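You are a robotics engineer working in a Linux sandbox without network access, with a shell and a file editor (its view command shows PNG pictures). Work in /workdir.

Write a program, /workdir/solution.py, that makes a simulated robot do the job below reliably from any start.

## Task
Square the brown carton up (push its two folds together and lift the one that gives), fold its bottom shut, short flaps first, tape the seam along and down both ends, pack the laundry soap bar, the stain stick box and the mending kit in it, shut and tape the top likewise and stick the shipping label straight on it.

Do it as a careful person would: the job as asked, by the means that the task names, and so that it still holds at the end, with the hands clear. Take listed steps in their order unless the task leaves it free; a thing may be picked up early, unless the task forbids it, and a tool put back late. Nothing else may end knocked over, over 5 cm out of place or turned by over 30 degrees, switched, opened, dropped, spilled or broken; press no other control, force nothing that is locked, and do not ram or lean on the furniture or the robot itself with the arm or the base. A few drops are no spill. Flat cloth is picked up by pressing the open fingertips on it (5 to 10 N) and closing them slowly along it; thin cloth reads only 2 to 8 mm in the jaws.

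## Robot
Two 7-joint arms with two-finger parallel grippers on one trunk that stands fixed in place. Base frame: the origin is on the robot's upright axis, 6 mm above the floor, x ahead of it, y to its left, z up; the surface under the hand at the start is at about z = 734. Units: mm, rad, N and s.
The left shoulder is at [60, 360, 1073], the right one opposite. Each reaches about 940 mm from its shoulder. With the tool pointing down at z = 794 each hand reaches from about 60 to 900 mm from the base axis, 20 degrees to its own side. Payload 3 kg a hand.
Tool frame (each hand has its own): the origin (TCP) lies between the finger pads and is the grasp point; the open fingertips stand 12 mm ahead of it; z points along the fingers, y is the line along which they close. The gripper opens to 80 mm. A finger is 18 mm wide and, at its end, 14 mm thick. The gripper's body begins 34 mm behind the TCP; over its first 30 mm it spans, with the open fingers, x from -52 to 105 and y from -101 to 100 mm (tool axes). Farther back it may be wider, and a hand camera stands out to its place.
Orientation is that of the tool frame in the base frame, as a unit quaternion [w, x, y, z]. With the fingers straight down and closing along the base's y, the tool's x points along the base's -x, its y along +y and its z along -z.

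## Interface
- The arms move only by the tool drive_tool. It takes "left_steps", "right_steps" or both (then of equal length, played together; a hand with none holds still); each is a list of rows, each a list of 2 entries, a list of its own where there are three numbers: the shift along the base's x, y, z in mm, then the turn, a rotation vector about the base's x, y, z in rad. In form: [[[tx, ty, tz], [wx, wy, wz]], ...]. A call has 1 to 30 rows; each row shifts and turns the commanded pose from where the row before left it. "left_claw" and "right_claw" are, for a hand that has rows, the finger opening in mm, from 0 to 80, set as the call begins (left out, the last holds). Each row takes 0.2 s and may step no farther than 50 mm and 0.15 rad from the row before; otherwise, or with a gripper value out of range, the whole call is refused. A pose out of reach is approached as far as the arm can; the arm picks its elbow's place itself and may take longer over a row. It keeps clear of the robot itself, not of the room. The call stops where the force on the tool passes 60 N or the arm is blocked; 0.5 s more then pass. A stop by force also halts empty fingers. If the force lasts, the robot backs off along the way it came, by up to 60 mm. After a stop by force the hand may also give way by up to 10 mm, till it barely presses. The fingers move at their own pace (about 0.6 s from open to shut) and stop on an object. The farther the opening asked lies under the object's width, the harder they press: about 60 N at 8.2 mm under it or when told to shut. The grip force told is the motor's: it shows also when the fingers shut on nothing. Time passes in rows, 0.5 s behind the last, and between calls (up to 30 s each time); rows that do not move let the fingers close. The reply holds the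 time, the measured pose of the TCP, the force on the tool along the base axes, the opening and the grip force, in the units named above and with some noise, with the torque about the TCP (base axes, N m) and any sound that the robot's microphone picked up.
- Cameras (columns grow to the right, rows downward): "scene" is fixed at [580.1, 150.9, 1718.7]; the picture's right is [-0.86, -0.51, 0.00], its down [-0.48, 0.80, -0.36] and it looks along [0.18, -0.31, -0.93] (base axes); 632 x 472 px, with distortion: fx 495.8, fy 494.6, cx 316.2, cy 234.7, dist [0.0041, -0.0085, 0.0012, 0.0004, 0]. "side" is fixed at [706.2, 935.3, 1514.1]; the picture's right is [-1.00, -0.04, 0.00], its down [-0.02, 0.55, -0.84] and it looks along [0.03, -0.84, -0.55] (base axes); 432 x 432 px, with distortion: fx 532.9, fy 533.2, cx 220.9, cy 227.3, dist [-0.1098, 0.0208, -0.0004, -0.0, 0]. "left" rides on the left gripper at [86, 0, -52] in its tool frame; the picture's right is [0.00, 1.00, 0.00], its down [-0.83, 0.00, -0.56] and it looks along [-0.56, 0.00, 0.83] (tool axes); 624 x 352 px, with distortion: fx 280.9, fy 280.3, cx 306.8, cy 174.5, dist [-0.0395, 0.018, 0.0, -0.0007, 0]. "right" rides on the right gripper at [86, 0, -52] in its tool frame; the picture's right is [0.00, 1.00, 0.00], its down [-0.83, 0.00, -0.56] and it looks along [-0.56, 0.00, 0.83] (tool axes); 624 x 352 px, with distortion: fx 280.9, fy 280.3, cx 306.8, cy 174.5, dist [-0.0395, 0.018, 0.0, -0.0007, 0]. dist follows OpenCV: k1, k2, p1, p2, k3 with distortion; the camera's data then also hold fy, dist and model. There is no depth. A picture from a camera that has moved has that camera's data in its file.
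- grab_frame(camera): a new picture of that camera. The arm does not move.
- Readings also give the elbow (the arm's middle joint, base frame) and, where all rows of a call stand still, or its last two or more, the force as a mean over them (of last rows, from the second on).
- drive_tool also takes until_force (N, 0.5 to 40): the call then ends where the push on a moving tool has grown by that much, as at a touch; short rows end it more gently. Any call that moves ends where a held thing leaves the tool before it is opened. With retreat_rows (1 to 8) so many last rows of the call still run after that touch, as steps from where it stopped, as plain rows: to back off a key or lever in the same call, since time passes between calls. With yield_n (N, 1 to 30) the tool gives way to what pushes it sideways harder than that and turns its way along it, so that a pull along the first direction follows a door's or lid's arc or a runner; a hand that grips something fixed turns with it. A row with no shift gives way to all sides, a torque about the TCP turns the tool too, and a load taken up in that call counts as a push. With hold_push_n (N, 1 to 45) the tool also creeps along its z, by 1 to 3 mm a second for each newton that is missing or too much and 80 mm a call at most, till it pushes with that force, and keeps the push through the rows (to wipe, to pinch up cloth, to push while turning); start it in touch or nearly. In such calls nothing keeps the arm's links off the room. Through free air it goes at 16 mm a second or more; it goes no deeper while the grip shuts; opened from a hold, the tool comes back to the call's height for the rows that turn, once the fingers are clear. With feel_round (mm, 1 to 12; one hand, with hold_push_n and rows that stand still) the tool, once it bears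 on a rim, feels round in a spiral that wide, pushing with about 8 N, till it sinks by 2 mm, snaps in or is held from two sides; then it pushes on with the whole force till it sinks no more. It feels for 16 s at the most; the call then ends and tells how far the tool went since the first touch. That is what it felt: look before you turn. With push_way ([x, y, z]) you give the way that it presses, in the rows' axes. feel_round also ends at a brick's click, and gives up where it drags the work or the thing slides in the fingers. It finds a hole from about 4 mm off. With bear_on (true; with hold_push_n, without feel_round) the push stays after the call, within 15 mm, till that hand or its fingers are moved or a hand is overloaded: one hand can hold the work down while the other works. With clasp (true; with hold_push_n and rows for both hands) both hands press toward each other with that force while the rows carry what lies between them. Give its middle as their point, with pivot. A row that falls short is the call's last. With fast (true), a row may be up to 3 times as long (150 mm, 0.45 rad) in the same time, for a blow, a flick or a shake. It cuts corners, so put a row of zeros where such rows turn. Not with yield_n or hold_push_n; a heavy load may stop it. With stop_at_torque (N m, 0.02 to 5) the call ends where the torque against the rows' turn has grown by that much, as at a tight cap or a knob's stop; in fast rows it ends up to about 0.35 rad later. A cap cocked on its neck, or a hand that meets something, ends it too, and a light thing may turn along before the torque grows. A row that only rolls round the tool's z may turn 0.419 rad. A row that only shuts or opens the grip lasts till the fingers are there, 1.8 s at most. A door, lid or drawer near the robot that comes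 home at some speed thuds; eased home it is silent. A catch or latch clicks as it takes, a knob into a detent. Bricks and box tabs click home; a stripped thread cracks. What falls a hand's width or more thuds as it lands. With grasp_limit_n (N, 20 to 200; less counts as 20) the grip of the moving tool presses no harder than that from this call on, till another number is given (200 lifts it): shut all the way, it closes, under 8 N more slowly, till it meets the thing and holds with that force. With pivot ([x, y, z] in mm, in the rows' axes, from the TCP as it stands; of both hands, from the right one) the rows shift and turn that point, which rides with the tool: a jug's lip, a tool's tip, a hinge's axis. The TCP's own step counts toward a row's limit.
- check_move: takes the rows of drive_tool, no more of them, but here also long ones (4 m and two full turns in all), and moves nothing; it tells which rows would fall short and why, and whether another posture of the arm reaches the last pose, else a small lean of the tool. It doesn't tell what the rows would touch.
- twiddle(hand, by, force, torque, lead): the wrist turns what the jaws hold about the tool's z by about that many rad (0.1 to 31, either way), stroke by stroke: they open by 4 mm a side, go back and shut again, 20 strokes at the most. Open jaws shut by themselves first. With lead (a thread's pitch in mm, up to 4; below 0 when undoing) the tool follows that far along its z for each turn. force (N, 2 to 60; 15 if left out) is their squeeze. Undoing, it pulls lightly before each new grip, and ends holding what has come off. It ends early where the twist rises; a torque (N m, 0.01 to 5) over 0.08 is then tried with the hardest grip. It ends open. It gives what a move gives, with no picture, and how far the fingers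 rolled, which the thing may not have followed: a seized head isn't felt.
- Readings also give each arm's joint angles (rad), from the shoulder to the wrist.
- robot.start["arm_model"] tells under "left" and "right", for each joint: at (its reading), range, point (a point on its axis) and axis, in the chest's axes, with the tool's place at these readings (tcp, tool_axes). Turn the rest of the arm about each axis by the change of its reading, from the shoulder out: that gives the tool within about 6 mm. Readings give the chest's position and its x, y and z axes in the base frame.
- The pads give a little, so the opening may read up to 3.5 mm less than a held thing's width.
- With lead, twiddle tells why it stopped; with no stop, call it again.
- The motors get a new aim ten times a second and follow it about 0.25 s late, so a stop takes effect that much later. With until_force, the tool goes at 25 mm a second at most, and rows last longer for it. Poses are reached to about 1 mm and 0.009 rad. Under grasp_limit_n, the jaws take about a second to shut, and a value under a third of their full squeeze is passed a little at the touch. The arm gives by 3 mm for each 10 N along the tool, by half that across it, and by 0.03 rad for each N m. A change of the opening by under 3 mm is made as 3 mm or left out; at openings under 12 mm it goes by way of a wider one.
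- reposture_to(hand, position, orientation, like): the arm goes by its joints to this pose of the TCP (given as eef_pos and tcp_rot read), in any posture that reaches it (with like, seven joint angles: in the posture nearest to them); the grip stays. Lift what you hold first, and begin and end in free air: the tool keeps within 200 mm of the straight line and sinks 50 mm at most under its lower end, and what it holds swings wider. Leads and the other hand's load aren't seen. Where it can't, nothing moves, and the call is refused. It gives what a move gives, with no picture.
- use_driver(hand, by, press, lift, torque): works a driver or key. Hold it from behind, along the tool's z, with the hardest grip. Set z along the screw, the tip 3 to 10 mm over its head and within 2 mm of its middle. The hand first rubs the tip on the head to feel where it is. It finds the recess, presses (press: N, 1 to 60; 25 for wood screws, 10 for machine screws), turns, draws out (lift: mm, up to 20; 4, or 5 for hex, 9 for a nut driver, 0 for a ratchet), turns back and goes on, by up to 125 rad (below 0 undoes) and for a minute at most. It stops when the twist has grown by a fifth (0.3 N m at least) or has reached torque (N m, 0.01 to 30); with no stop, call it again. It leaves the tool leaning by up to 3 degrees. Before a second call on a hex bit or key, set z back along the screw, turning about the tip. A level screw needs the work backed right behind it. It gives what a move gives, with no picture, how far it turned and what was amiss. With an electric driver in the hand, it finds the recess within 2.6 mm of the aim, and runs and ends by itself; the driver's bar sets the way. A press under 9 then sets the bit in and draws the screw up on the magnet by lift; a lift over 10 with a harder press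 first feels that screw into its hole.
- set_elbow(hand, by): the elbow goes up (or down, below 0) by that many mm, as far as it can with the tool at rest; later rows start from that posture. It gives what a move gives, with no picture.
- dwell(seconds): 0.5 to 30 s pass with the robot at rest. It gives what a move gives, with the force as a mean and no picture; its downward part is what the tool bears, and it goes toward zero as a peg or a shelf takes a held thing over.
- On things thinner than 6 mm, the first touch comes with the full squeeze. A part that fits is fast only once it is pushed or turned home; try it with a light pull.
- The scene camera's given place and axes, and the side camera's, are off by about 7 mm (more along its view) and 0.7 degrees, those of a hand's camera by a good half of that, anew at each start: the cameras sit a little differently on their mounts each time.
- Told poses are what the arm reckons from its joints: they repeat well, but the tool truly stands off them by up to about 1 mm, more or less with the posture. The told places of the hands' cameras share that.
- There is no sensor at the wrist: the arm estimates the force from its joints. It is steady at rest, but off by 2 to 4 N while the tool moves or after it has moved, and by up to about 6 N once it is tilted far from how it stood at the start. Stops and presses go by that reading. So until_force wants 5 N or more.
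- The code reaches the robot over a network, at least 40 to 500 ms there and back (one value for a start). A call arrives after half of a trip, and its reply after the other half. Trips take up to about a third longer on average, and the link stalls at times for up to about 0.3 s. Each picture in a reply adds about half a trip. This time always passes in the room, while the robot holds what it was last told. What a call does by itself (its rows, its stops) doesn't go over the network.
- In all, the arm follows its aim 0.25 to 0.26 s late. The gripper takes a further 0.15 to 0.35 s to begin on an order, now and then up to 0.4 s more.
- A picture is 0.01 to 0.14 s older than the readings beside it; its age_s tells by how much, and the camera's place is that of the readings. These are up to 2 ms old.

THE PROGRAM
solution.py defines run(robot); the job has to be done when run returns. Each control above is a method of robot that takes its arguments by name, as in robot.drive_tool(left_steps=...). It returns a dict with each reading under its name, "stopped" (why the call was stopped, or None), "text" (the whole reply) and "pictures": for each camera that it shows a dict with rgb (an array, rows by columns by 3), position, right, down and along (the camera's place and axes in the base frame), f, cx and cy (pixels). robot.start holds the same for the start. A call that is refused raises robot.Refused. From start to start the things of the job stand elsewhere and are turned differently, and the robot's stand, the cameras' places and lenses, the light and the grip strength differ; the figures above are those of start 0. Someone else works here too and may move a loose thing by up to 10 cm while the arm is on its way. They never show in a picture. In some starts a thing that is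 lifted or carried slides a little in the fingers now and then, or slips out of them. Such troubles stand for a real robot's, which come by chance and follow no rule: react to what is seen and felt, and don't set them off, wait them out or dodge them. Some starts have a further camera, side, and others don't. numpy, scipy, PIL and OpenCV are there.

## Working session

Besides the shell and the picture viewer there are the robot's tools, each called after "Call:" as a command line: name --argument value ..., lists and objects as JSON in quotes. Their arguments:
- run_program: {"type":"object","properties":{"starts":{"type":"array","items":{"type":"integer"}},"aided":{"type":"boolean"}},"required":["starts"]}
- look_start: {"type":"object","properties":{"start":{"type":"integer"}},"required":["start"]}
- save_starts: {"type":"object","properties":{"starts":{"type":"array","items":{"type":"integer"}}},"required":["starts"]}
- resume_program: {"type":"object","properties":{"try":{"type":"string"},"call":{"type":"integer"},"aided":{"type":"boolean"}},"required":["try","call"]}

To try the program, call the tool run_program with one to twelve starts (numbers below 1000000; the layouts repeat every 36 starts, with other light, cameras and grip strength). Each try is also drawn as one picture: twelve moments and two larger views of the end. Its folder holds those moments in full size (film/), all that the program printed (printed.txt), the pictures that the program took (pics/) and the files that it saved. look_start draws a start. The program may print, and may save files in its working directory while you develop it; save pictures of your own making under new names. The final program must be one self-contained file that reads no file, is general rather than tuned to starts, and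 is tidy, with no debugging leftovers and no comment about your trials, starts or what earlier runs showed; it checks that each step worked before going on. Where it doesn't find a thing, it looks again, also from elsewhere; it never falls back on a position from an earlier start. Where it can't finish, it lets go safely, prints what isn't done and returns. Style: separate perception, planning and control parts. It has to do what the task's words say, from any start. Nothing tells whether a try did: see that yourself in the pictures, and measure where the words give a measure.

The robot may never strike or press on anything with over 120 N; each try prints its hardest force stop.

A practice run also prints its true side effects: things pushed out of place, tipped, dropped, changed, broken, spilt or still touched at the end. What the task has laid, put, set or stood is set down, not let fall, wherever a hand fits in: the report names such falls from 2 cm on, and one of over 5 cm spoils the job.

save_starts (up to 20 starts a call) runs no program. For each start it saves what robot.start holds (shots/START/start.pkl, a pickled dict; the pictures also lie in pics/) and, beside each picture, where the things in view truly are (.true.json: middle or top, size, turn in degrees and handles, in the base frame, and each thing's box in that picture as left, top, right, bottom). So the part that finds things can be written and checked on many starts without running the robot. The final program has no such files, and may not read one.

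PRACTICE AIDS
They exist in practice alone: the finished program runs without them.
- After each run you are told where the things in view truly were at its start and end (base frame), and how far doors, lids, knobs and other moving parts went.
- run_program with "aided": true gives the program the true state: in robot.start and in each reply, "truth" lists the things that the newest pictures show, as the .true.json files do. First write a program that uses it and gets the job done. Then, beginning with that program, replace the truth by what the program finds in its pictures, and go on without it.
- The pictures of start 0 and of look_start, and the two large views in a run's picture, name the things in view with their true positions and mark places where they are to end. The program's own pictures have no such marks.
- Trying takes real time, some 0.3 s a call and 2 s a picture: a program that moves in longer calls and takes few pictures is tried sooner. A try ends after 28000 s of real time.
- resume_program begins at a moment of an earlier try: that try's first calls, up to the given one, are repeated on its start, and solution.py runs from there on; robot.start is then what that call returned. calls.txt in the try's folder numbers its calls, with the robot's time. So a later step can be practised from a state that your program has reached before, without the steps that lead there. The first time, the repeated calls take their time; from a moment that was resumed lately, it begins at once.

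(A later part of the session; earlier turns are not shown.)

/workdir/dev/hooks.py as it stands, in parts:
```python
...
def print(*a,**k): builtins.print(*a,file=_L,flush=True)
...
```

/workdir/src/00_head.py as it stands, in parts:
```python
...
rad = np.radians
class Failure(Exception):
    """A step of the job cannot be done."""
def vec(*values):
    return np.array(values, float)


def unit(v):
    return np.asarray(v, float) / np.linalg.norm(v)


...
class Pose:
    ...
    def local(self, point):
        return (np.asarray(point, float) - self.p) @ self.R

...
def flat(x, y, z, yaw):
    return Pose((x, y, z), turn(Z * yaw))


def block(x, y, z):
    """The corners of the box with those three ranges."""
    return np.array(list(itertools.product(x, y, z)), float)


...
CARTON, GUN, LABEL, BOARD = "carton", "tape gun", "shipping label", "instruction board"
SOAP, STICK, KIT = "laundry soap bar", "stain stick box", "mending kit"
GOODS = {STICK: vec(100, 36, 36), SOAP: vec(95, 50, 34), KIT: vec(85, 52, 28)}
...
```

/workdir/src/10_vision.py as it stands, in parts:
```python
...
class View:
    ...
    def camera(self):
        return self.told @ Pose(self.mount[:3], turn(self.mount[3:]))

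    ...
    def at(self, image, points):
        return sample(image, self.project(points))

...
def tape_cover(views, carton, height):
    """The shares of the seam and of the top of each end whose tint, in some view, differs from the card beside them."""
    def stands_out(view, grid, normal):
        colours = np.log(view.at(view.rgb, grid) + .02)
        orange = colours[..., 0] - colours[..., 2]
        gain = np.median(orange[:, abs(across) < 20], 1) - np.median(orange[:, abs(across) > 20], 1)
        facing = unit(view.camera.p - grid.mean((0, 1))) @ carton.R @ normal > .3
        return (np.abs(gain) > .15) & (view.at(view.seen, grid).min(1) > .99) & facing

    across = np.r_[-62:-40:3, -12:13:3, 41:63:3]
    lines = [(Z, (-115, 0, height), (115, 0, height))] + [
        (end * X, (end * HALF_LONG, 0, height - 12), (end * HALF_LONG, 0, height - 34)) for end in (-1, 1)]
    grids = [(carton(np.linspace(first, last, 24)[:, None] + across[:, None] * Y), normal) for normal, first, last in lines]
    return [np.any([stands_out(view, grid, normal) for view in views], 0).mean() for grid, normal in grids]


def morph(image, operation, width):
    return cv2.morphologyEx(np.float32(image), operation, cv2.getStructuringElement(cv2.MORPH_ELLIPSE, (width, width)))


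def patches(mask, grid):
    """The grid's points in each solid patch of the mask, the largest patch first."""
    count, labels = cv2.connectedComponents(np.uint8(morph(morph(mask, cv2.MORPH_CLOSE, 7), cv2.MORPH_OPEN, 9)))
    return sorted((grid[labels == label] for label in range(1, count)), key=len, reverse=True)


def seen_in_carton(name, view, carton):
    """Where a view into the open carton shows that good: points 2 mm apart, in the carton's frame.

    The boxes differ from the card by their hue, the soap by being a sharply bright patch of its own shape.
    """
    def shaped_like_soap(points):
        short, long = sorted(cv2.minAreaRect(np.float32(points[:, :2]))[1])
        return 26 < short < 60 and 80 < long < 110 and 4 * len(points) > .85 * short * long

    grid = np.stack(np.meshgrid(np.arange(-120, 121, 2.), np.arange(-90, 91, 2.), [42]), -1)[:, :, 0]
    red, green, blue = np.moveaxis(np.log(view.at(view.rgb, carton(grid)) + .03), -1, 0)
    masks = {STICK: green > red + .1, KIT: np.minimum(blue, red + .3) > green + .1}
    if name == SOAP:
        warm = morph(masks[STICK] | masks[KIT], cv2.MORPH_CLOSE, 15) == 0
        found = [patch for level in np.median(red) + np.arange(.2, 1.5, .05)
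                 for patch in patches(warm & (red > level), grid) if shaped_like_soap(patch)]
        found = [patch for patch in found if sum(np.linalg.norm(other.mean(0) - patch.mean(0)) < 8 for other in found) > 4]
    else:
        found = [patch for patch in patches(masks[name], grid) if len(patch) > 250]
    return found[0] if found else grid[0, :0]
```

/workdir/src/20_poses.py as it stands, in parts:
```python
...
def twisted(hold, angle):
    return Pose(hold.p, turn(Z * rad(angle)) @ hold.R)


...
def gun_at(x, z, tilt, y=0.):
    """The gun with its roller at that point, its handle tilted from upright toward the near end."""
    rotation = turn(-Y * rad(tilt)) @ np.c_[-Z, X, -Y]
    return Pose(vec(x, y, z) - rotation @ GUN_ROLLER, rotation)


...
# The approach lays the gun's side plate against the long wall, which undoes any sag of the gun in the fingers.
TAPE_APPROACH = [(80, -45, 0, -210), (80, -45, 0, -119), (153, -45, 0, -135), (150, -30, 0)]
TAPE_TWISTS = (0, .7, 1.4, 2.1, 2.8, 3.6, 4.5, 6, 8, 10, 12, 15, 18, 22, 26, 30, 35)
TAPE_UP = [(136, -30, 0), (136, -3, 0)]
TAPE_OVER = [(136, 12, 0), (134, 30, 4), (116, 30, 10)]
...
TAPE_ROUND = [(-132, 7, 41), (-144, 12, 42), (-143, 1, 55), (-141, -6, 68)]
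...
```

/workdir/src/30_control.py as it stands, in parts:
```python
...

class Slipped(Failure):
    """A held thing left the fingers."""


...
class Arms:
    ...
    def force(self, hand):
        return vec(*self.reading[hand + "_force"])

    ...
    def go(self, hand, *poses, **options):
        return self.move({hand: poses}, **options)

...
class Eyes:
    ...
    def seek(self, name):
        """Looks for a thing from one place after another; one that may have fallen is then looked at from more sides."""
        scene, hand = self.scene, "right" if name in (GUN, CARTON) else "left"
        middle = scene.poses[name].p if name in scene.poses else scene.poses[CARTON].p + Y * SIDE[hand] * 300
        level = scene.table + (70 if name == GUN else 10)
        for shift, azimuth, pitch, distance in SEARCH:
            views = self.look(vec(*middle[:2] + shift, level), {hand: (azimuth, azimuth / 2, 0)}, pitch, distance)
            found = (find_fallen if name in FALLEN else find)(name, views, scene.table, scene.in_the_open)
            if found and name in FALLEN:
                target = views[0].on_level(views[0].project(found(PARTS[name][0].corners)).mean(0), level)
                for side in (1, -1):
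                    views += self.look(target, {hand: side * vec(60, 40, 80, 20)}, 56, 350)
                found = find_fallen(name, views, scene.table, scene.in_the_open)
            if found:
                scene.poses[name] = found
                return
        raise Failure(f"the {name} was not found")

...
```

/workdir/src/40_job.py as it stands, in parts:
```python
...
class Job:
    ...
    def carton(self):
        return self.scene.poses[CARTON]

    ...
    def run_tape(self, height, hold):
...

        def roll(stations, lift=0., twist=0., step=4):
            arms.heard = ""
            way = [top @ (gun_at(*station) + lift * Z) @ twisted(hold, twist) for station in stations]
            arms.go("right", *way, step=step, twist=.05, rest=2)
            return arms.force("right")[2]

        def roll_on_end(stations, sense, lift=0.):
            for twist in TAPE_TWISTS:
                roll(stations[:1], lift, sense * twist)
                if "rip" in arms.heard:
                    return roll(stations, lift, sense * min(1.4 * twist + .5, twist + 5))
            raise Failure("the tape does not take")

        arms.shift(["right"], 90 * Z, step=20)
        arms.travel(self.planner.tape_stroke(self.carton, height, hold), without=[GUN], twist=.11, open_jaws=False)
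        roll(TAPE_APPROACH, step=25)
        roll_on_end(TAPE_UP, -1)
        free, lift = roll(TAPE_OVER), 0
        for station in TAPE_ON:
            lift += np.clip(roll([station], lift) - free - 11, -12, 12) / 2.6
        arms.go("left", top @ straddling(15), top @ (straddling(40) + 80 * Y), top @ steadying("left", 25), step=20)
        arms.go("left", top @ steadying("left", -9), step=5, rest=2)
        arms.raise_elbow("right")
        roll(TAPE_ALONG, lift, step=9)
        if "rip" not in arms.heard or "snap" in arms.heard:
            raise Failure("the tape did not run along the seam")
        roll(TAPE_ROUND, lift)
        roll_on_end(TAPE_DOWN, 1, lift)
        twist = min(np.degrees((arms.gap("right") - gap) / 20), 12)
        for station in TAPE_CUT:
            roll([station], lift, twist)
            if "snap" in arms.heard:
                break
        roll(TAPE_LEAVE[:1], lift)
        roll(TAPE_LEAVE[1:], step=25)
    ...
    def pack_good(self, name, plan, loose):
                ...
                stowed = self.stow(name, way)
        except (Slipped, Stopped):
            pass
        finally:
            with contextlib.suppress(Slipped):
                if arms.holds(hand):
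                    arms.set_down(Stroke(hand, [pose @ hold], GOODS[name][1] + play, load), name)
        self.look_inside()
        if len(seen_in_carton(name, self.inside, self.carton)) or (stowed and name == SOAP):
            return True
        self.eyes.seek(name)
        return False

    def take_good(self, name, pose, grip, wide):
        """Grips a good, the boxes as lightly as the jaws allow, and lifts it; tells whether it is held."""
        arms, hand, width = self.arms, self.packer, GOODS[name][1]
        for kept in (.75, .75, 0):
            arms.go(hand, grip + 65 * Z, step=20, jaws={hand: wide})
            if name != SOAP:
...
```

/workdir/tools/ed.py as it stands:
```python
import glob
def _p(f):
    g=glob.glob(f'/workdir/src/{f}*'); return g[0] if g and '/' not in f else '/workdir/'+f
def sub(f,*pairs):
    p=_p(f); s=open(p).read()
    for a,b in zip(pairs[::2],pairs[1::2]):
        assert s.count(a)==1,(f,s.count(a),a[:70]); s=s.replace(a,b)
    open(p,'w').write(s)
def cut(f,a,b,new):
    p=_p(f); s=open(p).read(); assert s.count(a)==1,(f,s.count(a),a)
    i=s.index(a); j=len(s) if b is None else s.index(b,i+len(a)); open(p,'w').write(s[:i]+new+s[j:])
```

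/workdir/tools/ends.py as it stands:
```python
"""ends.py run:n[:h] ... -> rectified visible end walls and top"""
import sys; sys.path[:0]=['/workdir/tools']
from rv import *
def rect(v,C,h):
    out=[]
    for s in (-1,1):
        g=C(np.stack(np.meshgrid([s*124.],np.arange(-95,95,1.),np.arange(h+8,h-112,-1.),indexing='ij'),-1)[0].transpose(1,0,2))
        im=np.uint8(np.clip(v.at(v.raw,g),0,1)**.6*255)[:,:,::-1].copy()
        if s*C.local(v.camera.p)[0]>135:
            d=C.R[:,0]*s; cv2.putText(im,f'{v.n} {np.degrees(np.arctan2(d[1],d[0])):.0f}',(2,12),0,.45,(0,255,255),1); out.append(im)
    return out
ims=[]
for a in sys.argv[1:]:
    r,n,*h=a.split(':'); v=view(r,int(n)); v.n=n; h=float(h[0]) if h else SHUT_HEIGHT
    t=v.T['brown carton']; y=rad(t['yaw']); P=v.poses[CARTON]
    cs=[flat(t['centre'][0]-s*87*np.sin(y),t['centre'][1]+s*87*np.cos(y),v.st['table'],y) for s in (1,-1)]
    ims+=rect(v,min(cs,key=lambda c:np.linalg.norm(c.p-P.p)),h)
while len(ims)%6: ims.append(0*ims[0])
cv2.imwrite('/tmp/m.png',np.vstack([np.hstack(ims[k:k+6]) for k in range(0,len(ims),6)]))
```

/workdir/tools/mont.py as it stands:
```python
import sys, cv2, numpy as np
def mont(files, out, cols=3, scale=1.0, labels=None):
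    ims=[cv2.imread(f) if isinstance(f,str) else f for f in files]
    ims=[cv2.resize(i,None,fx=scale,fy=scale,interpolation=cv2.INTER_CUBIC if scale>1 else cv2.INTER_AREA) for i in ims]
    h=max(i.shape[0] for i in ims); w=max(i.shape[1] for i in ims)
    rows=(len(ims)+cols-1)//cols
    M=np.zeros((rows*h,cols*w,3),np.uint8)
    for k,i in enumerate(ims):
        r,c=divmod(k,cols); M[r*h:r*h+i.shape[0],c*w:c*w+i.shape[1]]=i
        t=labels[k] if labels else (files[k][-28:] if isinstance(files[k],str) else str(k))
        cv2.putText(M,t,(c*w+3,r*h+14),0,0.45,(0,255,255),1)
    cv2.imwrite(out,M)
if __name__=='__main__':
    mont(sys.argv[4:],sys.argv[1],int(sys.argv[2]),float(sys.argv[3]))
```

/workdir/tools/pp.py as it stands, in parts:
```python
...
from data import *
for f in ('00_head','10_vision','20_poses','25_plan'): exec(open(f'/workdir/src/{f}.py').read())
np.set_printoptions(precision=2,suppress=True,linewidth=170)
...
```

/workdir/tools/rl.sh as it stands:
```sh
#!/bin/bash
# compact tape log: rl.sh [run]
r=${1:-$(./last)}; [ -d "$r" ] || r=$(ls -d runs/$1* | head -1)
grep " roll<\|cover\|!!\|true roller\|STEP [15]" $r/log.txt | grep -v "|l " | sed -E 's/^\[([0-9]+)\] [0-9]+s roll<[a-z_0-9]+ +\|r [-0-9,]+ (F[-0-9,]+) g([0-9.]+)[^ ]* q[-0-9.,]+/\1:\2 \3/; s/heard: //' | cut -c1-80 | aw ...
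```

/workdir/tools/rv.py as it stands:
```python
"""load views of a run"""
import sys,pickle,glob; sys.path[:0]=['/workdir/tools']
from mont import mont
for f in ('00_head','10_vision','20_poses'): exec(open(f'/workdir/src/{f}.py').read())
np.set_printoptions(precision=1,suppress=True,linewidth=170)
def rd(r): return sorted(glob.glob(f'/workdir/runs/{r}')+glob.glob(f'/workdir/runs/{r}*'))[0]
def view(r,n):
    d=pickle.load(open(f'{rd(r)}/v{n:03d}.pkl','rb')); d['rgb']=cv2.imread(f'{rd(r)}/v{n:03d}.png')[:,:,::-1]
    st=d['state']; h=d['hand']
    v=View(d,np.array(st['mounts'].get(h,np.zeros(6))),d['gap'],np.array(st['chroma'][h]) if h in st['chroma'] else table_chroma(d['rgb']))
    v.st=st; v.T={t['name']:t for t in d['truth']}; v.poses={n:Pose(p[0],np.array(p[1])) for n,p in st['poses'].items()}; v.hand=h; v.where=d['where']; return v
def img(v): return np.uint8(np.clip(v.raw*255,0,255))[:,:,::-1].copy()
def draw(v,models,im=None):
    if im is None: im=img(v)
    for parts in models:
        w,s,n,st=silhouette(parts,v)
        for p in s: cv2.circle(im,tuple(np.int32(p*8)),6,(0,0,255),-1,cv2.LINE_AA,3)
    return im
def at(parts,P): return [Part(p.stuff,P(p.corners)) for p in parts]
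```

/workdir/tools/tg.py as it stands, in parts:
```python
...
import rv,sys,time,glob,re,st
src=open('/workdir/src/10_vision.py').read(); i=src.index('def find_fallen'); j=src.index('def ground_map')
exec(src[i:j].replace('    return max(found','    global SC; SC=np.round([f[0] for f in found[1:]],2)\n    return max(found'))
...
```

```bash
cd /workdir; tools/rl.sh | tail -n +2; ls $(./last)/v*.png
```

```text
108:F2,-0,-5 21.9 |  150,-35 y1 phi -0 dC 0,0,0
110:F0,-0,-3 21.9 |  135,-34 y2 phi -1 dC 0,0,0
112:F2,-2,-3 21.9 |  134,-34 y2 phi -1 dC 0,0,0
114:F3,-1,-3 21.9 |  136,-34 y1 phi -1 dC 0,0,0
116:F4,-2,-3 22.1 |  136,-35 y1 phi -1 dC 0,0,0
118:F4,-1,-3 22.3 |  136,-35 y1 phi -1 dC 0,0,0
120:F4,-1,-3 22.6 |  136,-35 y2 phi -1 dC 0,0,0
122:F4,-0,-4 23.0 |  136,-35 y1 phi -1 dC 0,0,0
124:F4,-0,-3 23.5 |  136,-36 y1 phi -1 dC 0,0,0
126:F4,-1,-3 24.1 |  136,-36 y1 phi -1 dC 0,0,0
128:F4,-1,-3 24.8 |  136,-36 y1 phi -1 dC 0,0,0
130:F4,-1,-4 25.5 |  136,-36 y1 phi -1 dC 0,0,0
132:F4,-1,-5 26.9 rip |  136,-38 y1 phi -1 dC 0,0,0
134:F3,0,-5 29.2 rip |  135,-10 y-0 phi -1 dC 0,0,0
136:F1,-2,-4 21.9 |  116,17 y-2 phi 9 dC 0,0,0
138:F1,-1,17 21.9 rip |  116,11 y-2 phi 10 dC 0,0,0
140:F2,-0,7 22.1 rip |  91,12 y-2 phi 11 dC 0,0,0
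144:F2,-1,3 22.8 rip, rip, rip | 145:F1,-2,0 22.6 rip |  -108,11 y-1 phi 33 dC 0,0,0
147:F0,1,-3 22.1 | 148:F1,0,-5 22.1 |  -137,-10 y-1 phi 66 dC 0,0,0
150:F-2,2,-5 23.1 |  -137,-22 y-1 phi 63 dC 0,0,0
152:F-3,2,-5 23.3 |  -137,-22 y-1 phi 63 dC 0,0,0
154:F-2,2,-5 23.6 |  -136,-22 y-2 phi 63 dC 0,0,0
156:F-2,2,-5 24.0 |  -135,-21 y-2 phi 63 dC 0,0,0
158:F-2,2,-4 24.3 |  -137,-24 y-2 phi 63 dC 0,0,0
160:F-2,1,-5 24.5 |  -136,-22 y-2 phi 63 dC 0,0,0
162:F-3,2,-4 24.8 |  -136,-23 y-3 phi 63 dC 0,0,0
164:F-2,2,-4 25.7 |  -136,-23 y-3 phi 63 dC 0,0,0
166:F-2,1,-5 26.4 rip |  -136,-24 y-3 phi 62 dC 0,0,0
168:F-4,0,-4 28.6 rip |  -137,-64 y-3 phi 61 dC 0,0,0
170:F-2,1,-4 28.2 snap |  -140,-56 y-3 phi 36 dC 0,0,0
172:F-1,-1,-5 22.4 |  -161,-44 y-1 phi 35 dC 0,0,0
174:F-0,2,-3 21.9 |  -57,-32 y-211 phi 19 dC 1,0,0
     tape_cover -> (1.00 1.00 1.00) 
/workdir/runs/085_start18/v102.png
/workdir/runs/085_start18/v186.png
/workdir/runs/085_start18/v187.png
/workdir/runs/085_start18/v190.png
/workdir/runs/085_start18/v193.png
```

```bash
cd /workdir; ./py tools/ends.py 085_start18:190:189 085_start18:193:189 083_start18:180:189 085_start18:186:189 085_start18:187:189; ./py - <<'E'
import cv2
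a=cv2.imread('/tmp/m.png'); a=cv2.resize(a[:,:950],None,fx=1.3,fy=1.3)
b=cv2.hconcat([cv2.imread(f'runs/085_start18/v{n}.png') for n in (190,193)])
cv2.imwrite('/tmp/m.png',cv2.vconcat([cv2.copyMakeBorder(a,0,0,0,b.shape[1]-a.shape[1],0),b]))
E
```

```text
(no output)
```

View /tmp/m.png

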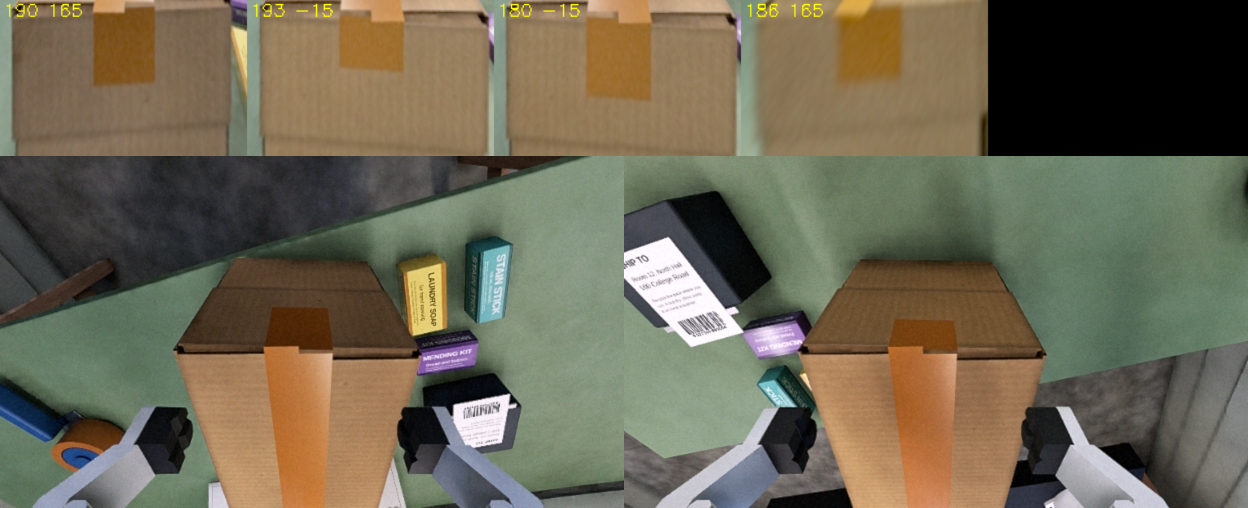

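```bash
cd /workdir; ./py - <<'E'
from ed import *
sub('20_poses','(150, -30, 0)]','(150, -37, 0)]','TAPE_UP = [(136, -30, 0)','TAPE_UP = [(136, -37, 0)')
sub('40_job','''        def roll(stations, lift=0., twist=0., step=4):
            arms.heard = ""
            way = [top @ (gun_at(*station) + lift * Z) @ twisted(hold, twist) for station in stations]
            arms.go("right", *way, step=step, twist=.05, rest=2)
            return arms.force("right")[2]
''','''        def roll(stations, lift=0., twist=0., step=4):
            arms.heard = ""
            way = [top @ (gun_at(*station) + lift * Z) @ twisted(hold, twist) for station in stations]
            arms.go("right", *way, step=step, twist=.05, rest=2)
            return arms.force("right")[2]

        def check_running():
            if "rip" not in arms.heard or "snap" in arms.heard:
                raise Failure("the tape did not run along the seam")
''','''            lift += np.clip(roll([station], lift) - free - 11, -12, 12) / 2.6
''','''            lift += np.clip(roll([station], lift) - free - 11, -12, 12) / 2.6
        check_running()
''','''        if "rip" not in arms.heard or "snap" in arms.heard:
            raise Failure("the tape did not run along the seam")
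        roll(TAPE_ROUND''','''        check_running()
        roll(TAPE_ROUND''')
sub('10_vision','''    """The shares of the seam and of the top of each end whose tint, in some view, differs from the card beside them."""
    def stands_out(view, grid, normal):
        colours = np.log(view.at(view.rgb, grid) + .02)
        orange = colours[..., 0] - colours[..., 2]
        gain = np.median(orange[:, abs(across) < 20], 1) - np.median(orange[:, abs(across) > 20], 1)
        facing = unit(view.camera.p - grid.mean((0, 1))) @ carton.R @ normal > .3
        return (np.abs(gain) > .15) & (view.at(view.seen, grid).min(1) > .99) & facing
''','''    """The shares of the seam, and of each end that a view faces, whose tint differs from the card beside them."""
    def stands_out(view, grid):
        colours = np.log(view.at(view.rgb, grid) + .02)
        orange = colours[..., 0] - colours[..., 2]
        gain = np.median(orange[:, abs(across) < 20], 1) - np.median(orange[:, abs(across) > 20], 1)
        return (np.abs(gain) > .15) & (view.at(view.seen, grid).min(1) > .99)

    def sightings_of(normal, first, last):
        grid = carton(np.linspace(first, last, 24)[:, None] + across[:, None] * Y)
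        return [stands_out(view, grid) for view in views if unit(carton.local(view.camera.p) - first) @ normal > .3]
''','''    grids = [(carton(np.linspace(first, last, 24)[:, None] + across[:, None] * Y), normal) for normal, first, last in lines]
    return [np.any([stands_out(view, grid, normal) for view in views], 0).mean() for grid, normal in grids]
''','''    return [np.any(seen, 0).mean() for line in lines if (seen := sightings_of(*line))]
''')
E
for s in 1 19; do grep -n "seen_in_carton" -B1 runs/072_start$s/log.txt | cut -c1-220 | head -8; done; cat tools/inside.py
```

```text
434-[355] snap<look PIC right carto:755,-98,802/-90/t90 soap:420,140,766/-88 stick:636,-124,773/1/t7 kit:571,213,763/-86 label:675,251,824/-109 bb=90 lb=90 rb=90 bw=92 lw=88 rw=88
435:     seen_in_carton stain 0 
334-[279] snap<look PIC right carto:782,-202,801/-90/t90 soap:678,-228,772/-179/t5 stick:641,195,767/-6 kit:745,179,763/-96 label:847,147,824/-96 bb=90 lb=90 rb=90 bw=92 lw=88 rw=88
335:     seen_in_carton laund 1143 (-46.0, 2.0)
336:     seen_in_carton laund 1143 (-46.0, 2.0)
--
447-[383] snap<look PIC right carto:782,-203,801/-90/t90 soap:678,-229,772/-179/t5 stick:662,-184,773/1/t3 kit:745,179,763/-96 label:847,147,824/-96 bb=90 lb=90 rb=90 bw=92 lw=88 rw=88
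448:     seen_in_carton stain 0 
from rv import *
import re,sys
ims=[]
for r in sorted(sum([glob.glob(f'/workdir/runs/{a}*') for a in sys.argv[1:]],[])):
    t=open(r+'/log.txt').read(); r=r.split('/')[-1]
    for n in re.findall(r'\[(\d+)\] snap<look PIC[^\n]*\n +(?:new|seen)_in_carton',t)+re.findall(r'STEP 7.*\n(?:.*\n){2,4}\[(\d+)\] snap<look',t):
        v=view(r,int(n)); C=v.poses[CARTON]; o=[]; im=img(v)
        for name,c in zip(GOODS,((0,0,255),(255,0,0),(255,255,255))):
            g=seen_in_carton(name,v,C); T=v.T.get(name); l=T and C.local(vec(*T['centre']))
            inn=T and abs(l[0])<120 and abs(l[1])<85
            if len(g) or inn: o.append(f"{name[:5]} {len(g)} "+(f"{g[:,0].min():.0f}..{g[:,0].max():.0f}" if len(g) else '')+(f" T{l[0]-GOODS[name][1]/2:.0f}..{l[0]+GOODS[name][1]/2:.0f}" if inn else ' FALSE'))
        print(r[:3],r[9:],n,' | '.join(o))
```

```bash
cd /workdir; ./py tools/mont.py /tmp/m.png 2 1 runs/072_start1/v355.png runs/072_start19/v383.png; ./py - <<'E'
from rv import *
import re
# colour of goods and card in the carton over all runs
for r in sorted(glob.glob('/workdir/runs/0[67]*')):
    try: t=open(r+'/log.txt').read()
    except: continue
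    r=r.split('/')[-1]
    ns=re.findall(r'\[(\d+)\] snap<look PIC[^\n]*\n +(?:new|seen)_in_carton',t)
    for n in ns:
        v=view(r,int(n)); C=v.poses[CARTON]; o=[]
        def col(P):
            c=np.log(v.at(v.rgb,P).reshape(-1,3)+.03); return c
        card=np.median(col(C(block((-100,-90,90,100),range(-50,51,10),[8]))),0)
        o.append(f'card {card[1]-card[0]:.2f} {card[2]-card[1]:.2f} L{card[1]:.1f}')
        ins={name:(v.T.get(name) and (abs(C.local(vec(*v.T[name]['centre']))[:2])<(120,85)).all()) for name in GOODS}
        for name in (STICK,KIT):
            T=v.T.get(name)
            if ins[name] and (name==KIT or not ins[KIT]):
                P=flat(*T['centre'],rad(T['yaw'])); c=np.median(col(P(block(range(-30,31,5),range(-8,9,4),[GOODS[name][2]/2]))),0)
                o.append(f'{name[:4]} {c[1]-c[0]:.2f} {c[2]-c[1]:.2f} L{c[1]:.1f} n{len(seen_in_carton(name,v,C))}')
        if len(o)>1: print(r[:3],r[9:],n,' | '.join(o))
E
```

```text
060 4 308 card -0.33 -0.55 L-1.3 | stai 0.11 -0.14 L-0.6 n386
060 4 323 card -0.33 -0.55 L-1.2 | stai 0.13 -0.14 L-0.6 n659
060 4 338 card -0.33 -0.55 L-1.2 | stai 0.10 -0.14 L-0.6 n762
060 4 358 card -0.34 -0.54 L-1.3 | stai 0.11 -0.15 L-0.6 n773
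060 4 399 card -0.35 -0.61 L-1.4 | stai 0.08 -0.15 L-0.6 n659
060 4 410 card -0.32 -0.54 L-1.2 | stai 0.31 -0.16 L-0.9 n830
060 4 430 card -0.34 -0.57 L-1.3 | stai 0.18 -0.17 L-0.9 n817
060 4 447 card -0.33 -0.58 L-1.3 | stai 0.17 -0.16 L-0.7 n798
060 4 515 card -0.33 -0.57 L-1.3 | mend -0.24 0.06 L-0.7 n1024
060 5 311 card -0.42 -0.61 L-1.6 | stai 0.13 -0.08 L-0.9 n742
060 5 332 card -0.42 -0.61 L-1.5 | stai 0.15 -0.06 L-0.9 n743
060 5 382 card -0.41 -0.63 L-1.6 | mend -0.32 0.33 L-1.1 n1311
060 6 311 card -0.29 -0.47 L-1.6 | stai 0.29 -0.11 L-0.9 n926
060 6 347 card -0.29 -0.48 L-1.6 | stai 0.31 -0.12 L-0.9 n933
060 6 581 card -0.29 -0.47 L-1.6 | mend -0.17 0.08 L-0.7 n967
063 11 364 card -0.37 -0.65 L-1.3 | stai 0.23 -0.16 L-0.8 n840
063 11 392 card -0.37 -0.65 L-1.3 | stai 0.50 -0.18 L-1.1 n898
063 11 510 card -0.37 -0.67 L-1.3 | mend -0.18 0.08 L-0.7 n1036
063 4 272 card -0.33 -0.54 L-1.2 | stai 0.05 -0.15 L-0.5 n334
063 4 300 card -0.33 -0.54 L-1.2 | stai 0.04 -0.15 L-0.5 n339
063 4 382 card -0.33 -0.56 L-1.3 | mend -0.19 0.01 L-0.5 n780
063 8 283 card -0.40 -0.68 L-1.5 | stai 0.13 -0.23 L-0.9 n824
063 8 310 card -0.38 -0.70 L-1.6 | stai 0.02 -0.21 L-0.8 n0
063 8 481 card -0.39 -0.71 L-1.5 | mend -0.30 0.14 L-1.3 n1189
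063 9 305 card -0.29 -0.45 L-1.5 | stai 0.16 -0.14 L-0.7 n802
063 9 332 card -0.28 -0.48 L-1.6 | stai 0.21 -0.13 L-0.8 n792
063 9 394 card -0.29 -0.49 L-1.4 | stai 0.20 -0.15 L-0.8 n811
063 9 507 card -0.30 -0.48 L-1.4 | mend -0.15 0.09 L-0.8 n1019
069 0 361 card -0.37 -0.56 L-1.6 | stai 0.29 -0.21 L-1.1 n850
069 0 458 card -0.39 -0.55 L-1.5 | mend -0.37 0.21 L-1.6 n1306
069 10 300 card -0.35 -0.60 L-1.3 | stai 0.08 -0.16 L-0.7 n742
069 10 349 card -0.35 -0.58 L-1.4 | stai 0.06 -0.15 L-0.7 n409
069 10 419 card -0.37 -0.64 L-1.3 | mend -0.21 0.12 L-0.7 n857
069 12 254 card -0.34 -0.59 L-1.5 | stai 0.15 -0.10 L-0.7 n791
069 12 317 card -0.33 -0.58 L-1.4 | stai 0.07 -0.09 L-0.5 n387
069 12 401 card -0.32 -0.59 L-1.5 | mend -0.15 0.04 L-0.5 n460
069 13 247 card -0.28 -0.50 L-1.4 | stai 0.20 -0.12 L-0.8 n841
069 13 275 card -0.28 -0.53 L-1.4 | stai 0.15 -0.11 L-0.7 n810
069 13 367 card -0.28 -0.53 L-1.4 | mend -0.14 0.07 L-0.6 n971
069 7 568 card -0.33 -0.76 L-1.3 | stai 0.81 -0.10 L-0.8 n1029
069 7 585 card -0.34 -0.76 L-1.1 | stai 0.80 -0.10 L-0.7 n988
069 7 601 card -0.31 -0.81 L-1.4 | stai 0.79 -0.13 L-0.9 n970
069 7 616 card -0.35 -0.97 L-1.3 | stai 0.78 -0.20 L-0.9 n957
069 7 718 card -0.35 -0.82 L-1.4 | mend -0.24 0.09 L-0.8 n1136
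071 7 351 card -0.36 -0.76 L-1.4 | stai 0.17 -0.19 L-0.7 n785
071 7 382 card -0.32 -0.65 L-1.3 | stai 0.12 -0.18 L-0.4 n726
071 7 456 card -0.35 -0.76 L-1.3 | mend -0.14 -0.01 L-0.3 n291
072 1 355 card -0.40 -0.61 L-1.4 | stai 0.01 -0.03 L-0.5 n0
072 14 321 card -0.46 -0.62 L-1.7 | stai 0.13 -0.15 L-1.0 n816
072 14 342 card -0.46 -0.65 L-1.6 | stai 0.14 -0.14 L-1.0 n810
072 14 380 card -0.45 -0.65 L-1.7 | stai 0.10 -0.17 L-1.0 n795
072 14 636 card -0.45 -0.65 L-1.7 | mend -0.60 0.62 L-2.1 n1350
072 16 400 card -0.39 -0.56 L-1.2 | stai 0.34 -0.13 L-0.8 n899
072 16 507 card -0.40 -0.57 L-1.2 | mend -0.32 0.16 L-0.9 n1345
072 19 383 card -0.34 -0.57 L-1.3 | stai 0.05 -0.09 L-0.4 n0
072 20 349 card -0.52 -0.69 L-1.6 | stai 0.41 -0.14 L-1.0 n849
072 20 450 card -0.54 -0.74 L-1.7 | mend -0.55 0.40 L-1.7 n1315
```

View /tmp/m.png

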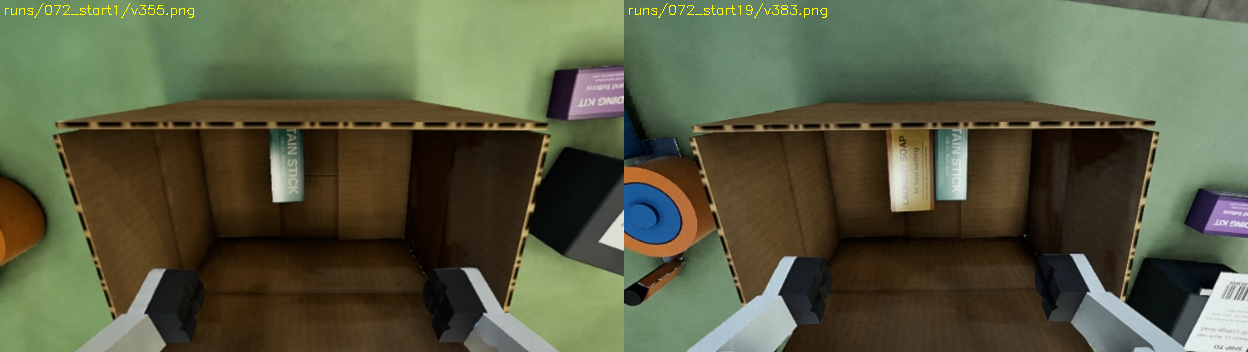

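```bash
cd /workdir; ./py tools/inside.py 06 07 > /tmp/in0.txt 2>&1; ./py - <<'E'
from ed import *
sub('10_vision','''    masks = {STICK: green > red + .1, KIT: np.minimum(blue, red + .3) > green + .1}
    if name == SOAP:
        warm = morph(masks[STICK] | masks[KIT], cv2.MORPH_CLOSE, 15) == 0
''','''    tints = {STICK: green - red, KIT: np.minimum(blue, red + .3) - green}
    if name == SOAP:
        warm = morph(np.maximum(*tints.values()) > .1, cv2.MORPH_CLOSE, 15) == 0
''','''        found = [patch for patch in patches(masks[name], grid) if len(patch) > 250]
''','''        pale = (tints[name] > -.04) & (tints[name] == np.maximum(*tints.values()))
        found = [patch[:, :3] for patch in patches(pale, np.dstack([grid, tints[name]]))
                 if len(patch) > 250 and np.sum(patch[:, 3] > .06) > 30]
''','The boxes differ from the card by their hue, the soap','The boxes differ from the card by their hue, pale under glare, the soap')
sub('40_job','''        if len(seen_in_carton(name, self.inside, self.carton)) or (stowed and name == SOAP):
            return True
        self.eyes.seek(name)
        return False
''','''        if len(seen_in_carton(name, self.inside, self.carton)) or (stowed and name == SOAP):
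            return True
        try:
            self.eyes.seek(name)
        except Missing:
            if stowed:
                return True
            raise
        return False
''')
sub('30_control','''class Slipped(Failure):''','''class Missing(Failure):
    """A thing was not found on the table."""


class Slipped(Failure):''','''        raise Failure(f"the {name} was not found")''','''        raise Missing(f"the {name} was not found")''')
E
./py tools/inside.py 06 07 > /tmp/in1.txt 2>&1; cut -c1-130 /tmp/in1.txt | grep -v '^[0-9]* [0-9]* [0-9]* $' | tail -75
```

```text
060 4 308 stain 881 -42..-8 T-42..-6
060 4 323 stain 861 -28..6 T-28..8
060 4 338 stain 898 -22..16 T-18..18
060 4 358 stain 906 -22..16 T-18..18
060 4 399 stain 886 -22..16 T-18..18 | laund 826 32..82 T31..81
060 4 410 stain 877 -38..-2 T-33..3 | laund 861 0..50 T3..53
060 4 430 stain 880 -46..-8 T-43..-7 | laund 1142 18..96 T36..86
060 4 447 stain 896 -38..0 T-35..1 | laund 1147 4..68 T14..64
060 4 515 stain 0  T-36..-0 | laund 0  T-0..50 | mendi 1327 -26..30 T-21..31
060 5 311 stain 863 -40..-6 T-42..-6
060 5 332 stain 842 -42..-6 T-42..-6 | laund 1107 -4..44 T-3..47
060 5 382 stain 0  T-42..-6 | laund 0  T-3..47 | mendi 1546 -40..34 T-21..31
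060 6 311 stain 1000 4..42 T7..43
060 6 347 stain 962 4..42 T7..43 | laund 1099 -44..2 T-47..3
060 6 581 stain 0  T7..43 | laund 0  T-47..3 | mendi 1306 -32..26 T-30..22
063 11 364 stain 929 -40..-6 T-44..-8
063 11 392 stain 938 -42..-4 T-44..-8 | laund 1055 -2..48 T-4..46
063 11 510 stain 317 -42..-16 T-44..-8 | laund 0  T-4..46 | mendi 1324 -24..34 T-22..30
063 4 272 stain 877 -42..-8 T-42..-6
063 4 300 stain 886 -42..-8 T-43..-7 | laund 1057 -4..42 T-2..48
063 4 382 stain 0  T-43..-7 | laund 0  T-2..48 | mendi 1150 -24..34 T-20..32
063 8 283 stain 896 -40..-4 T-42..-6
063 8 310 stain 796 -40..-4 T-43..-7 | laund 1047 -2..46 T-3..47
063 8 481 stain 0  T-43..-7 | laund 0  T-3..47 | mendi 1276 -22..34 T-21..31
063 9 305 stain 952 -42..-6 T-42..-6 | laund 1242 -112..-60 FALSE
063 9 332 stain 947 -42..-6 T-42..-6 | laund 1133 -2..46 T-2..48
063 9 394 stain 928 -42..-6 T-42..-6 | laund 1121 -4..44 T-2..48
063 9 507 stain 0  T-42..-6 | laund 0  T-2..48 | mendi 1319 -24..34 T-21..31
069 0 242 laund 1160 -46..2 T-47..3
069 0 361 stain 854 2..38 T5..41 | laund 1148 -48..0 T-48..2
069 0 458 stain 0  T5..41 | laund 0  T-48..2 | mendi 1363 -26..32 T-22..30
069 10 300 stain 904 -40..-4 T-44..-8
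069 10 349 stain 889 -40..-6 T-44..-8 | laund 1065 -2..46 T-5..45
069 10 419 stain 0  T-44..-8 | laund 0  T-5..45 | mendi 1291 -22..34 T-21..31
069 12 254 stain 935 -40..-4 T-42..-6
069 12 317 stain 926 -40..-4 T-42..-6 | laund 1087 -4..44 T-4..46
069 12 401 stain 0  T-42..-6 | laund 0  T-4..46 | mendi 1386 -24..32 T-22..30
069 13 247 stain 978 -42..-6 T-44..-8
069 13 275 stain 955 -42..-6 T-44..-8 | laund 1087 -4..44 T-4..46
069 13 367 stain 479 -42..-20 T-44..-8 | laund 0  T-4..46 | mendi 1332 -22..34 T-21..31
069 7 385 laund 1168 -46..4 T-47..3
069 7 483 laund 1137 -46..4 T-47..3
069 7 568 stain 1097 14..120 T47..83 | laund 1165 -46..4 T-47..3
069 7 585 stain 1019 2..106 T35..71 | laund 1171 -52..2 T-52..-2
069 7 601 stain 1004 -14..88 T19..55 | laund 1198 -70..-2 T-62..-12
069 7 616 stain 996 -34..68 T-1..35 | laund 1215 -88..-18 T-79..-29
069 7 718 stain 0  T-17..19 | laund 1169 -106..-38 T-96..-46 | mendi 1378 -26..32 T-23..29
Traceback (most recent call last):
  File "/workdir/tools/inside.py", line 5, in <module>
    t=open(r+'/log.txt').read(); r=r.split('/')[-1]
      ~~~~^^^^^^^^^^^^^^
FileNotFoundError: [Errno 2] No such file or directory: '/workdir/runs/070_start3/log.txt'
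```

```bash
cd /workdir; ./py tools/inside.py 071 072 2>&1 | cut -c1-130 | grep -v '^[0-9]* [0-9]* [0-9]* $'; sed -n '/STEP 11/,$p' runs/072_start16/log.txt | sed -E 's/ q[-0-9.,]+//g; s/ (bb|fb|lb|rb|bt|ft|lt|rt|bw|lw|rw)=[-0-9]+//g' | cut -c1-190 | head -50
```

```text
071 7 351 stain 911 -40..-6 T-43..-7
071 7 382 stain 903 -40..-6 T-44..-8 | laund 1140 -2..46 T-3..47
071 7 456 stain 0  T-44..-8 | laund 0  T-3..47 | mendi 1318 -22..32 T-22..30
072 1 355 stain 337 -38..-6 T-43..-7
072 14 321 stain 936 -44..-8 T-44..-8
072 14 342 stain 921 -42..-8 T-44..-8
072 14 380 stain 952 -46..-10 T-48..-12 | laund 1137 -4..46 T-3..47
072 14 532 stain 940 -48..-12 FALSE | laund 1081 -4..42 FALSE
072 14 636 stain 265 -48..-20 T-49..-13 | laund 0  T-4..46 | mendi 1376 -26..36 T-22..30
072 16 305 laund 1140 -46..2 T-47..3
072 16 400 stain 944 2..38 T5..41 | laund 1121 -46..2 T-48..2
072 16 507 stain 0  T5..41 | laund 0  T-48..2 | mendi 1368 -26..32 T-22..30
072 19 279 laund 1143 -46..2 T-47..3
072 19 383 stain 636 4..38 T4..40 | laund 1121 -46..2 T-48..2
072 20 220 laund 1109 -46..4 T-47..3
072 20 349 stain 850 2..36 T4..40 | laund 1093 -46..0 T-49..1
072 20 450 stain 0  T4..40 | laund 0  T-49..1 | mendi 1380 -28..32 T-22..30
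=== STEP 11 stick the label on call 589 real 1305s cpu 60s
[590] 1290s _cross<travel  |l 766,165,965 F1,-0,-0 g79.8 |r 379,-602,1071 F0,1,-2 g80.1
[591] 1291s travel<look  |l 765,165,965 F0,0,-1 g79.8 |r 379,-602,1071 F0,1,-2 g80.1
[592] 1292s travel<look  |l 766,164,964 F0,0,-0 g79.8 |r 380,-600,1070 F0,-0,-2 g80.1
[593] snap<look PIC left carto:697,-180,792/160/t90 soap:740,-121,762/70/t5 stick:691,-120,763/70/t6 kit:707,-134,795/71/t4 label:852,167,815/-84 feede:878,169,777/-84
     find shipping label -> 854.1,168.6,5.4 
     labelling -> 0 
[594] 1298s _cross<travel  |l 760,160,835 F2,-1,1 g23.7
[595] 1299s travel<take_label  |l 760,160,835 F2,-1,1 g23.7
[596] 1301s take_label<stick_label  |l 797,162,833 F-30,-2,13 g24.2/2.5
[597] 1303s jaws<take_label  |l 807,164,829 F2,-1,0 g0.0
[598] 1308s take_label<stick_label  |l 788,162,918 F2,-1,1 g0.0
[599] 1311s _cross<travel  |l 721,-50,969 F2,-2,2 g0.0
[600] 1314s _reposture<_cross repost |l 720,-50,970 F2,-2,1 g0.0
[601] 1315s travel<take_label  |l 721,-50,946 F2,-2,3 g0.0
[602] 1321s _cross<travel  |l 380,459,1070 F-0,0,-1 g80.1 |r 759,-112,1081 F-1,-1,0 g80.1
[603] 1327s _reposture<_cross repost |l 380,460,1070 F0,-1,0 g80.1
[604] 1328s travel<look  |l 380,460,1071 F1,-0,0 g80.1 |r 760,-112,1080 F-1,1,-1 g80.1
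[605] snap<look PIC right carto:697,-180,792/160/t90 soap:740,-121,762/70/t5 stick:691,-120,763/70/t6 kit:707,-134,795/71/t4 label:709,-52,844/-114
     held_label -> None 
[606] 1331s _cross<travel  |r 720,-112,1080 F-0,0,-1 g80.1
[607] 1332s travel<look  |r 720,-112,1080 F-1,-0,-0 g80.1
[608] snap<look PIC right carto:697,-180,792/160/t90 soap:740,-121,762/70/t5 stick:691,-120,763/70/t6 kit:707,-134,795/71/t4 label:709,-52,844/-114
     held_label -> None 
[609] 1337s _cross<travel  |l 764,169,965 F1,-0,1 g80.1 |r 381,-601,1070 F-0,0,-1 g80.1
[610] 1339s travel<look  |l 764,169,965 F1,-0,1 g80.1 |r 381,-601,1070 F-0,0,-1 g80.1
[611] snap<look PIC left carto:697,-180,792/160/t90 soap:740,-121,762/70/t5 stick:691,-120,763/70/t6 kit:707,-134,795/71/t4 label:709,-52,844/-114 feede:890,169,777/-84
     find shipping label -> None 
[612] 1342s _cross<travel  |l 786,251,1012 F0,-1,-1 g80.1
[613] 1343s travel<look  |l 786,251,1012 F0,-1,-1 g80.1
[614] snap<look PIC left carto:697,-180,792/160/t90 soap:740,-121,762/70/t5 stick:691,-120,763/70/t6 kit:707,-134,795/71/t4 label:709,-52,844/-114 feede:890,169,777/-84
     find shipping label -> None 
[615] 1346s _cross<travel  |l 757,123,1012 F0,1,-0 g80.1
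[616] 1348s travel<look  |l 757,123,1012 F1,1,-1 g80.1
[617] snap<look PIC left carto:697,-180,792/160/t90 soap:740,-121,762/70/t5 stick:691,-120,763/70/t6 kit:707,-134,795/71/t4 label:709,-52,844/-114 feede:890,169,777/-84
     find shipping label -> None 
[618] 1350s _cross<travel  |l 649,168,1067 F2,-2,-1 g80.1
[619] 1351s travel<look  |l 649,168,1068 F2,-2,-1 g80.1
[620] snap<look PIC left carto:697,-180,792/160/t90 soap:740,-121,762/70/t5 stick:691,-120,763/70/t6 kit:707,-134,795/71/t4 label:709,-52,844/-114 feede:890,169,777/-84
     find shipping label -> None 
[621] 1354s _cross<travel  |l 716,369,1042 F1,0,-1 g80.1
[622] 1355s travel<look  |l 716,368,1042 F0,0,-2 g80.1
[623] snap<look PIC left carto:697,-180,792/160/t90 soap:740,-121,762/70/t5 stick:691,-120,763/70/t6 kit:707,-134,795/71/t4 label:709,-52,844/-114 feede:890,169,777/-84 
     find shipping label -> None 
[624] 1358s _cross<travel  |l 672,-31,1112 F1,-1,-1 g80.1
[625] 1359s travel<look  |l 672,-32,1113 F2,-1,-2 g80.1
[626] snap<look PIC left carto:697,-180,792/160/t90 soap:740,-121,762/70/t5 stick:691,-120,763/70/t6 kit:707,-134,795/71/t4 label:709,-52,844/-114
     find shipping label -> None 
[627] 1362s _cross<travel  |l 827,233,1012 F2,-0,-2 g80.1
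[628] 1364s travel<look  |l 827,233,1012 F2,0,-1 g80.1
```

```bash
cd /workdir; sed -n 424,440p src/10_vision.py; sed -n 607,632p src/25_plan.py
```

```text
def held_label(root, views):
    """How a held label is shifted and turned from root, where its drooping body should begin; None if unseen."""
    def model(values):
        body = root @ flat(values[0], values[1], 0, values[2]) @ Pose(0 * X, turn(Y * values[3]))
        return [Part("label", body(block((0, LABEL_WIDE), (-LABEL_WIDE / 2, LABEL_WIDE / 2), [0])))]

    found = fit(model, (0, 0, 0, .25), vec(3, 3, .1, .1), views, (14, 9, 5, 3))
    return flat(*found.values[:2], 0, found.values[2]) if filled(model(found.values), views) > 0 else None


def laid_label(views, carton):
    """The label's pose on the shut carton, or None."""
    guesses = [(*carton(x, y, 0)[:2], carton.yaw) for x in (-30, 0, 30) for y in (-44, 0, 44)]
    return locate([LABEL_PART], guesses, views, carton.p[2] + SHUT_HEIGHT, least=.4)


def calibrate(views, mounts, carton, table, height_doubt):
    def label_spot(self):
        return self.scene.poses[CARTON] @ Pose((0, 44, SHUT_HEIGHT))

    def labelling(self):
        """How far the left hand is swung aside as it peels and lays the label."""
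        def strokes_of(swing):
            return [Stroke("left", [self.scene.poses[LABEL] @ pose for pose in peeling(swing)]
                           + [self.label_spot() @ pose for pose in laying(swing)], 24)]

        return self.choose(range(-45, 46, 15), strokes_of, self.scene.obstacles(CARTON, LABEL), lambda swing: abs(swing) / 60)

    def steadying_beside(self, obstacles):
        """Where the right hand holds the shut carton down while the left one is over it."""
        top = self.scene.poses[CARTON] + Z * SHUT_HEIGHT
        return self.choose(itertools.product(range(20, 101, 40), (30, 45, 60)),
                           lambda o: [Stroke("right", [top @ (steadying("right", up, o[1]) + o[0] * X) for up in (40, 0)])],
                           obstacles, room=60)

    def smoothing(self, label):
        """Which hand presses the laid label down, piece by piece."""
        def strokes_of(option):
            hand, lean = option
            slant = sin(lean) * unit(-label.local(self.arms[hand].points[1]) * (1, 1, 0))
            return [Stroke(hand, [label @ pressing(X * x, 0, slant) for x in (38, 0, -25, -45)], 24)]

        return self.choose(itertools.product(HANDS, (0, 15)), strokes_of, self.scene.obstacles(CARTON), lambda o: o[1] / 15)
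```

```bash
cd /workdir; for r in runs/0[567]*; do grep -h -m1 "jaws<take_label" -B9 $r/log.txt 2>/dev/null | grep "PIC\|find ship\|labelling\| take_label<\|jaws<take" | sed -E 's/ q[-0-9.,]+//g; s/.*(label:[^ ]*).*/\1/; s/^\[[0-9]*\] [0-9]*s [a-z_<]* +//; s/ +find shipping label//; s/ +labelling/ sw/' | tr '\n' ' ' | sed "s|^|${r#runs/} |"; [ -f $r/state12.pkl -o -f $r/state11.pkl ] && echo; done | grep label | cut -c1-170
```

```text
059_start2 label:728,148,808/-100  -> 728.0,149.2,-10.1   sw -> 15  |l 680,154,821 F-2,1,0 g23.8 |l 681,154,823 F0,1,4 g0.6/7.3 
060_start5 label:794,155,819/-87  -> 791.1,154.1,3.1   sw -> 0  |l 743,153,834 F-1,-0,2 g24.5 |l 744,153,837 F2,1,7 g0.2/52.6 
060_start6 label:873,175,818/-94  -> 869.7,174.9,-4.1   sw -> 15  |l 821,174,831 F1,2,-2 g23.8 |l 823,174,834 F6,0,0 g0.4/19.7 
063_start11 label:716,220,819/-86  -> 715.5,221.9,4.0   sw -> 15  |l 668,216,834 F3,-0,1 g24.3 |l 668,216,835 F5,-2,6 g0.4/63.7 
063_start4 label:759,27,822/-103  -> 758.7,27.0,-13.3   sw -> 15  |l 712,36,837 F2,-1,-0 g24.0 |l 712,36,838 F3,-0,3 g0.2/52.9 
063_start8 label:736,168,814/-90  -> 736.1,166.1,-0.4   sw -> 15  |l 688,165,828 F1,-2,2 g23.6 |l 690,165,830 F3,-1,5 g0.4/11.6 
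063_start9 label:837,18,818/-95  -> 834.7,19.4,-5.1   sw -> 15  |l 786,20,833 F-1,1,-0 g23.8 |l 787,20,835 F-0,1,4 g0.3/46.1 
069_start0 label:893,109,809/-104  -> 890.8,108.9,-13.8   sw -> 30  |l 842,115,824 F2,-4,4 g24.4 |l 843,115,826 F4,-4,8 g0.3/60.2 
069_start10 label:812,120,816/-88  -> 811.9,120.3,2.0   sw -> 0  |l 754,117,833 F-28,4,10 g24.6/2.6 |l 765,118,831 F0,0,-2 g0.0/11.9 
069_start12 label:822,67,817/-123  -> 820.1,68.5,-32.6   sw -> -15  |l 782,97,832 F-3,-0,-2 g24.0 |l 782,96,834 F-4,-2,0 g0.4/54.9 
069_start13 label:820,65,815/-95  -> 819.0,65.1,-4.8   sw -> 0  |l 772,69,829 F-2,-0,-0 g23.9 |l 772,68,831 F1,-2,3 g0.4/29.7 
072_start14 label:778,-14,817/-79  -> 777.4,-14.0,11.2   sw -> 0  |l 729,-24,831 F1,3,-2 g23.6 |l 730,-24,834 F2,1,1 g0.7/6.0 
072_start16 label:852,167,815/-84  -> 854.1,168.6,5.4   sw -> 0  |l 797,162,833 F-30,-2,13 g24.2/2.5 |l 807,164,829 F2,-1,0 g0.0 
072_start20 label:764,94,821/-108  -> 763.5,93.9,-18.3   sw -> 15  |l 715,107,834 F-0,-3,-2 g23.6 |l 716,106,837 F3,-3,4 g0.4/23.1 
```

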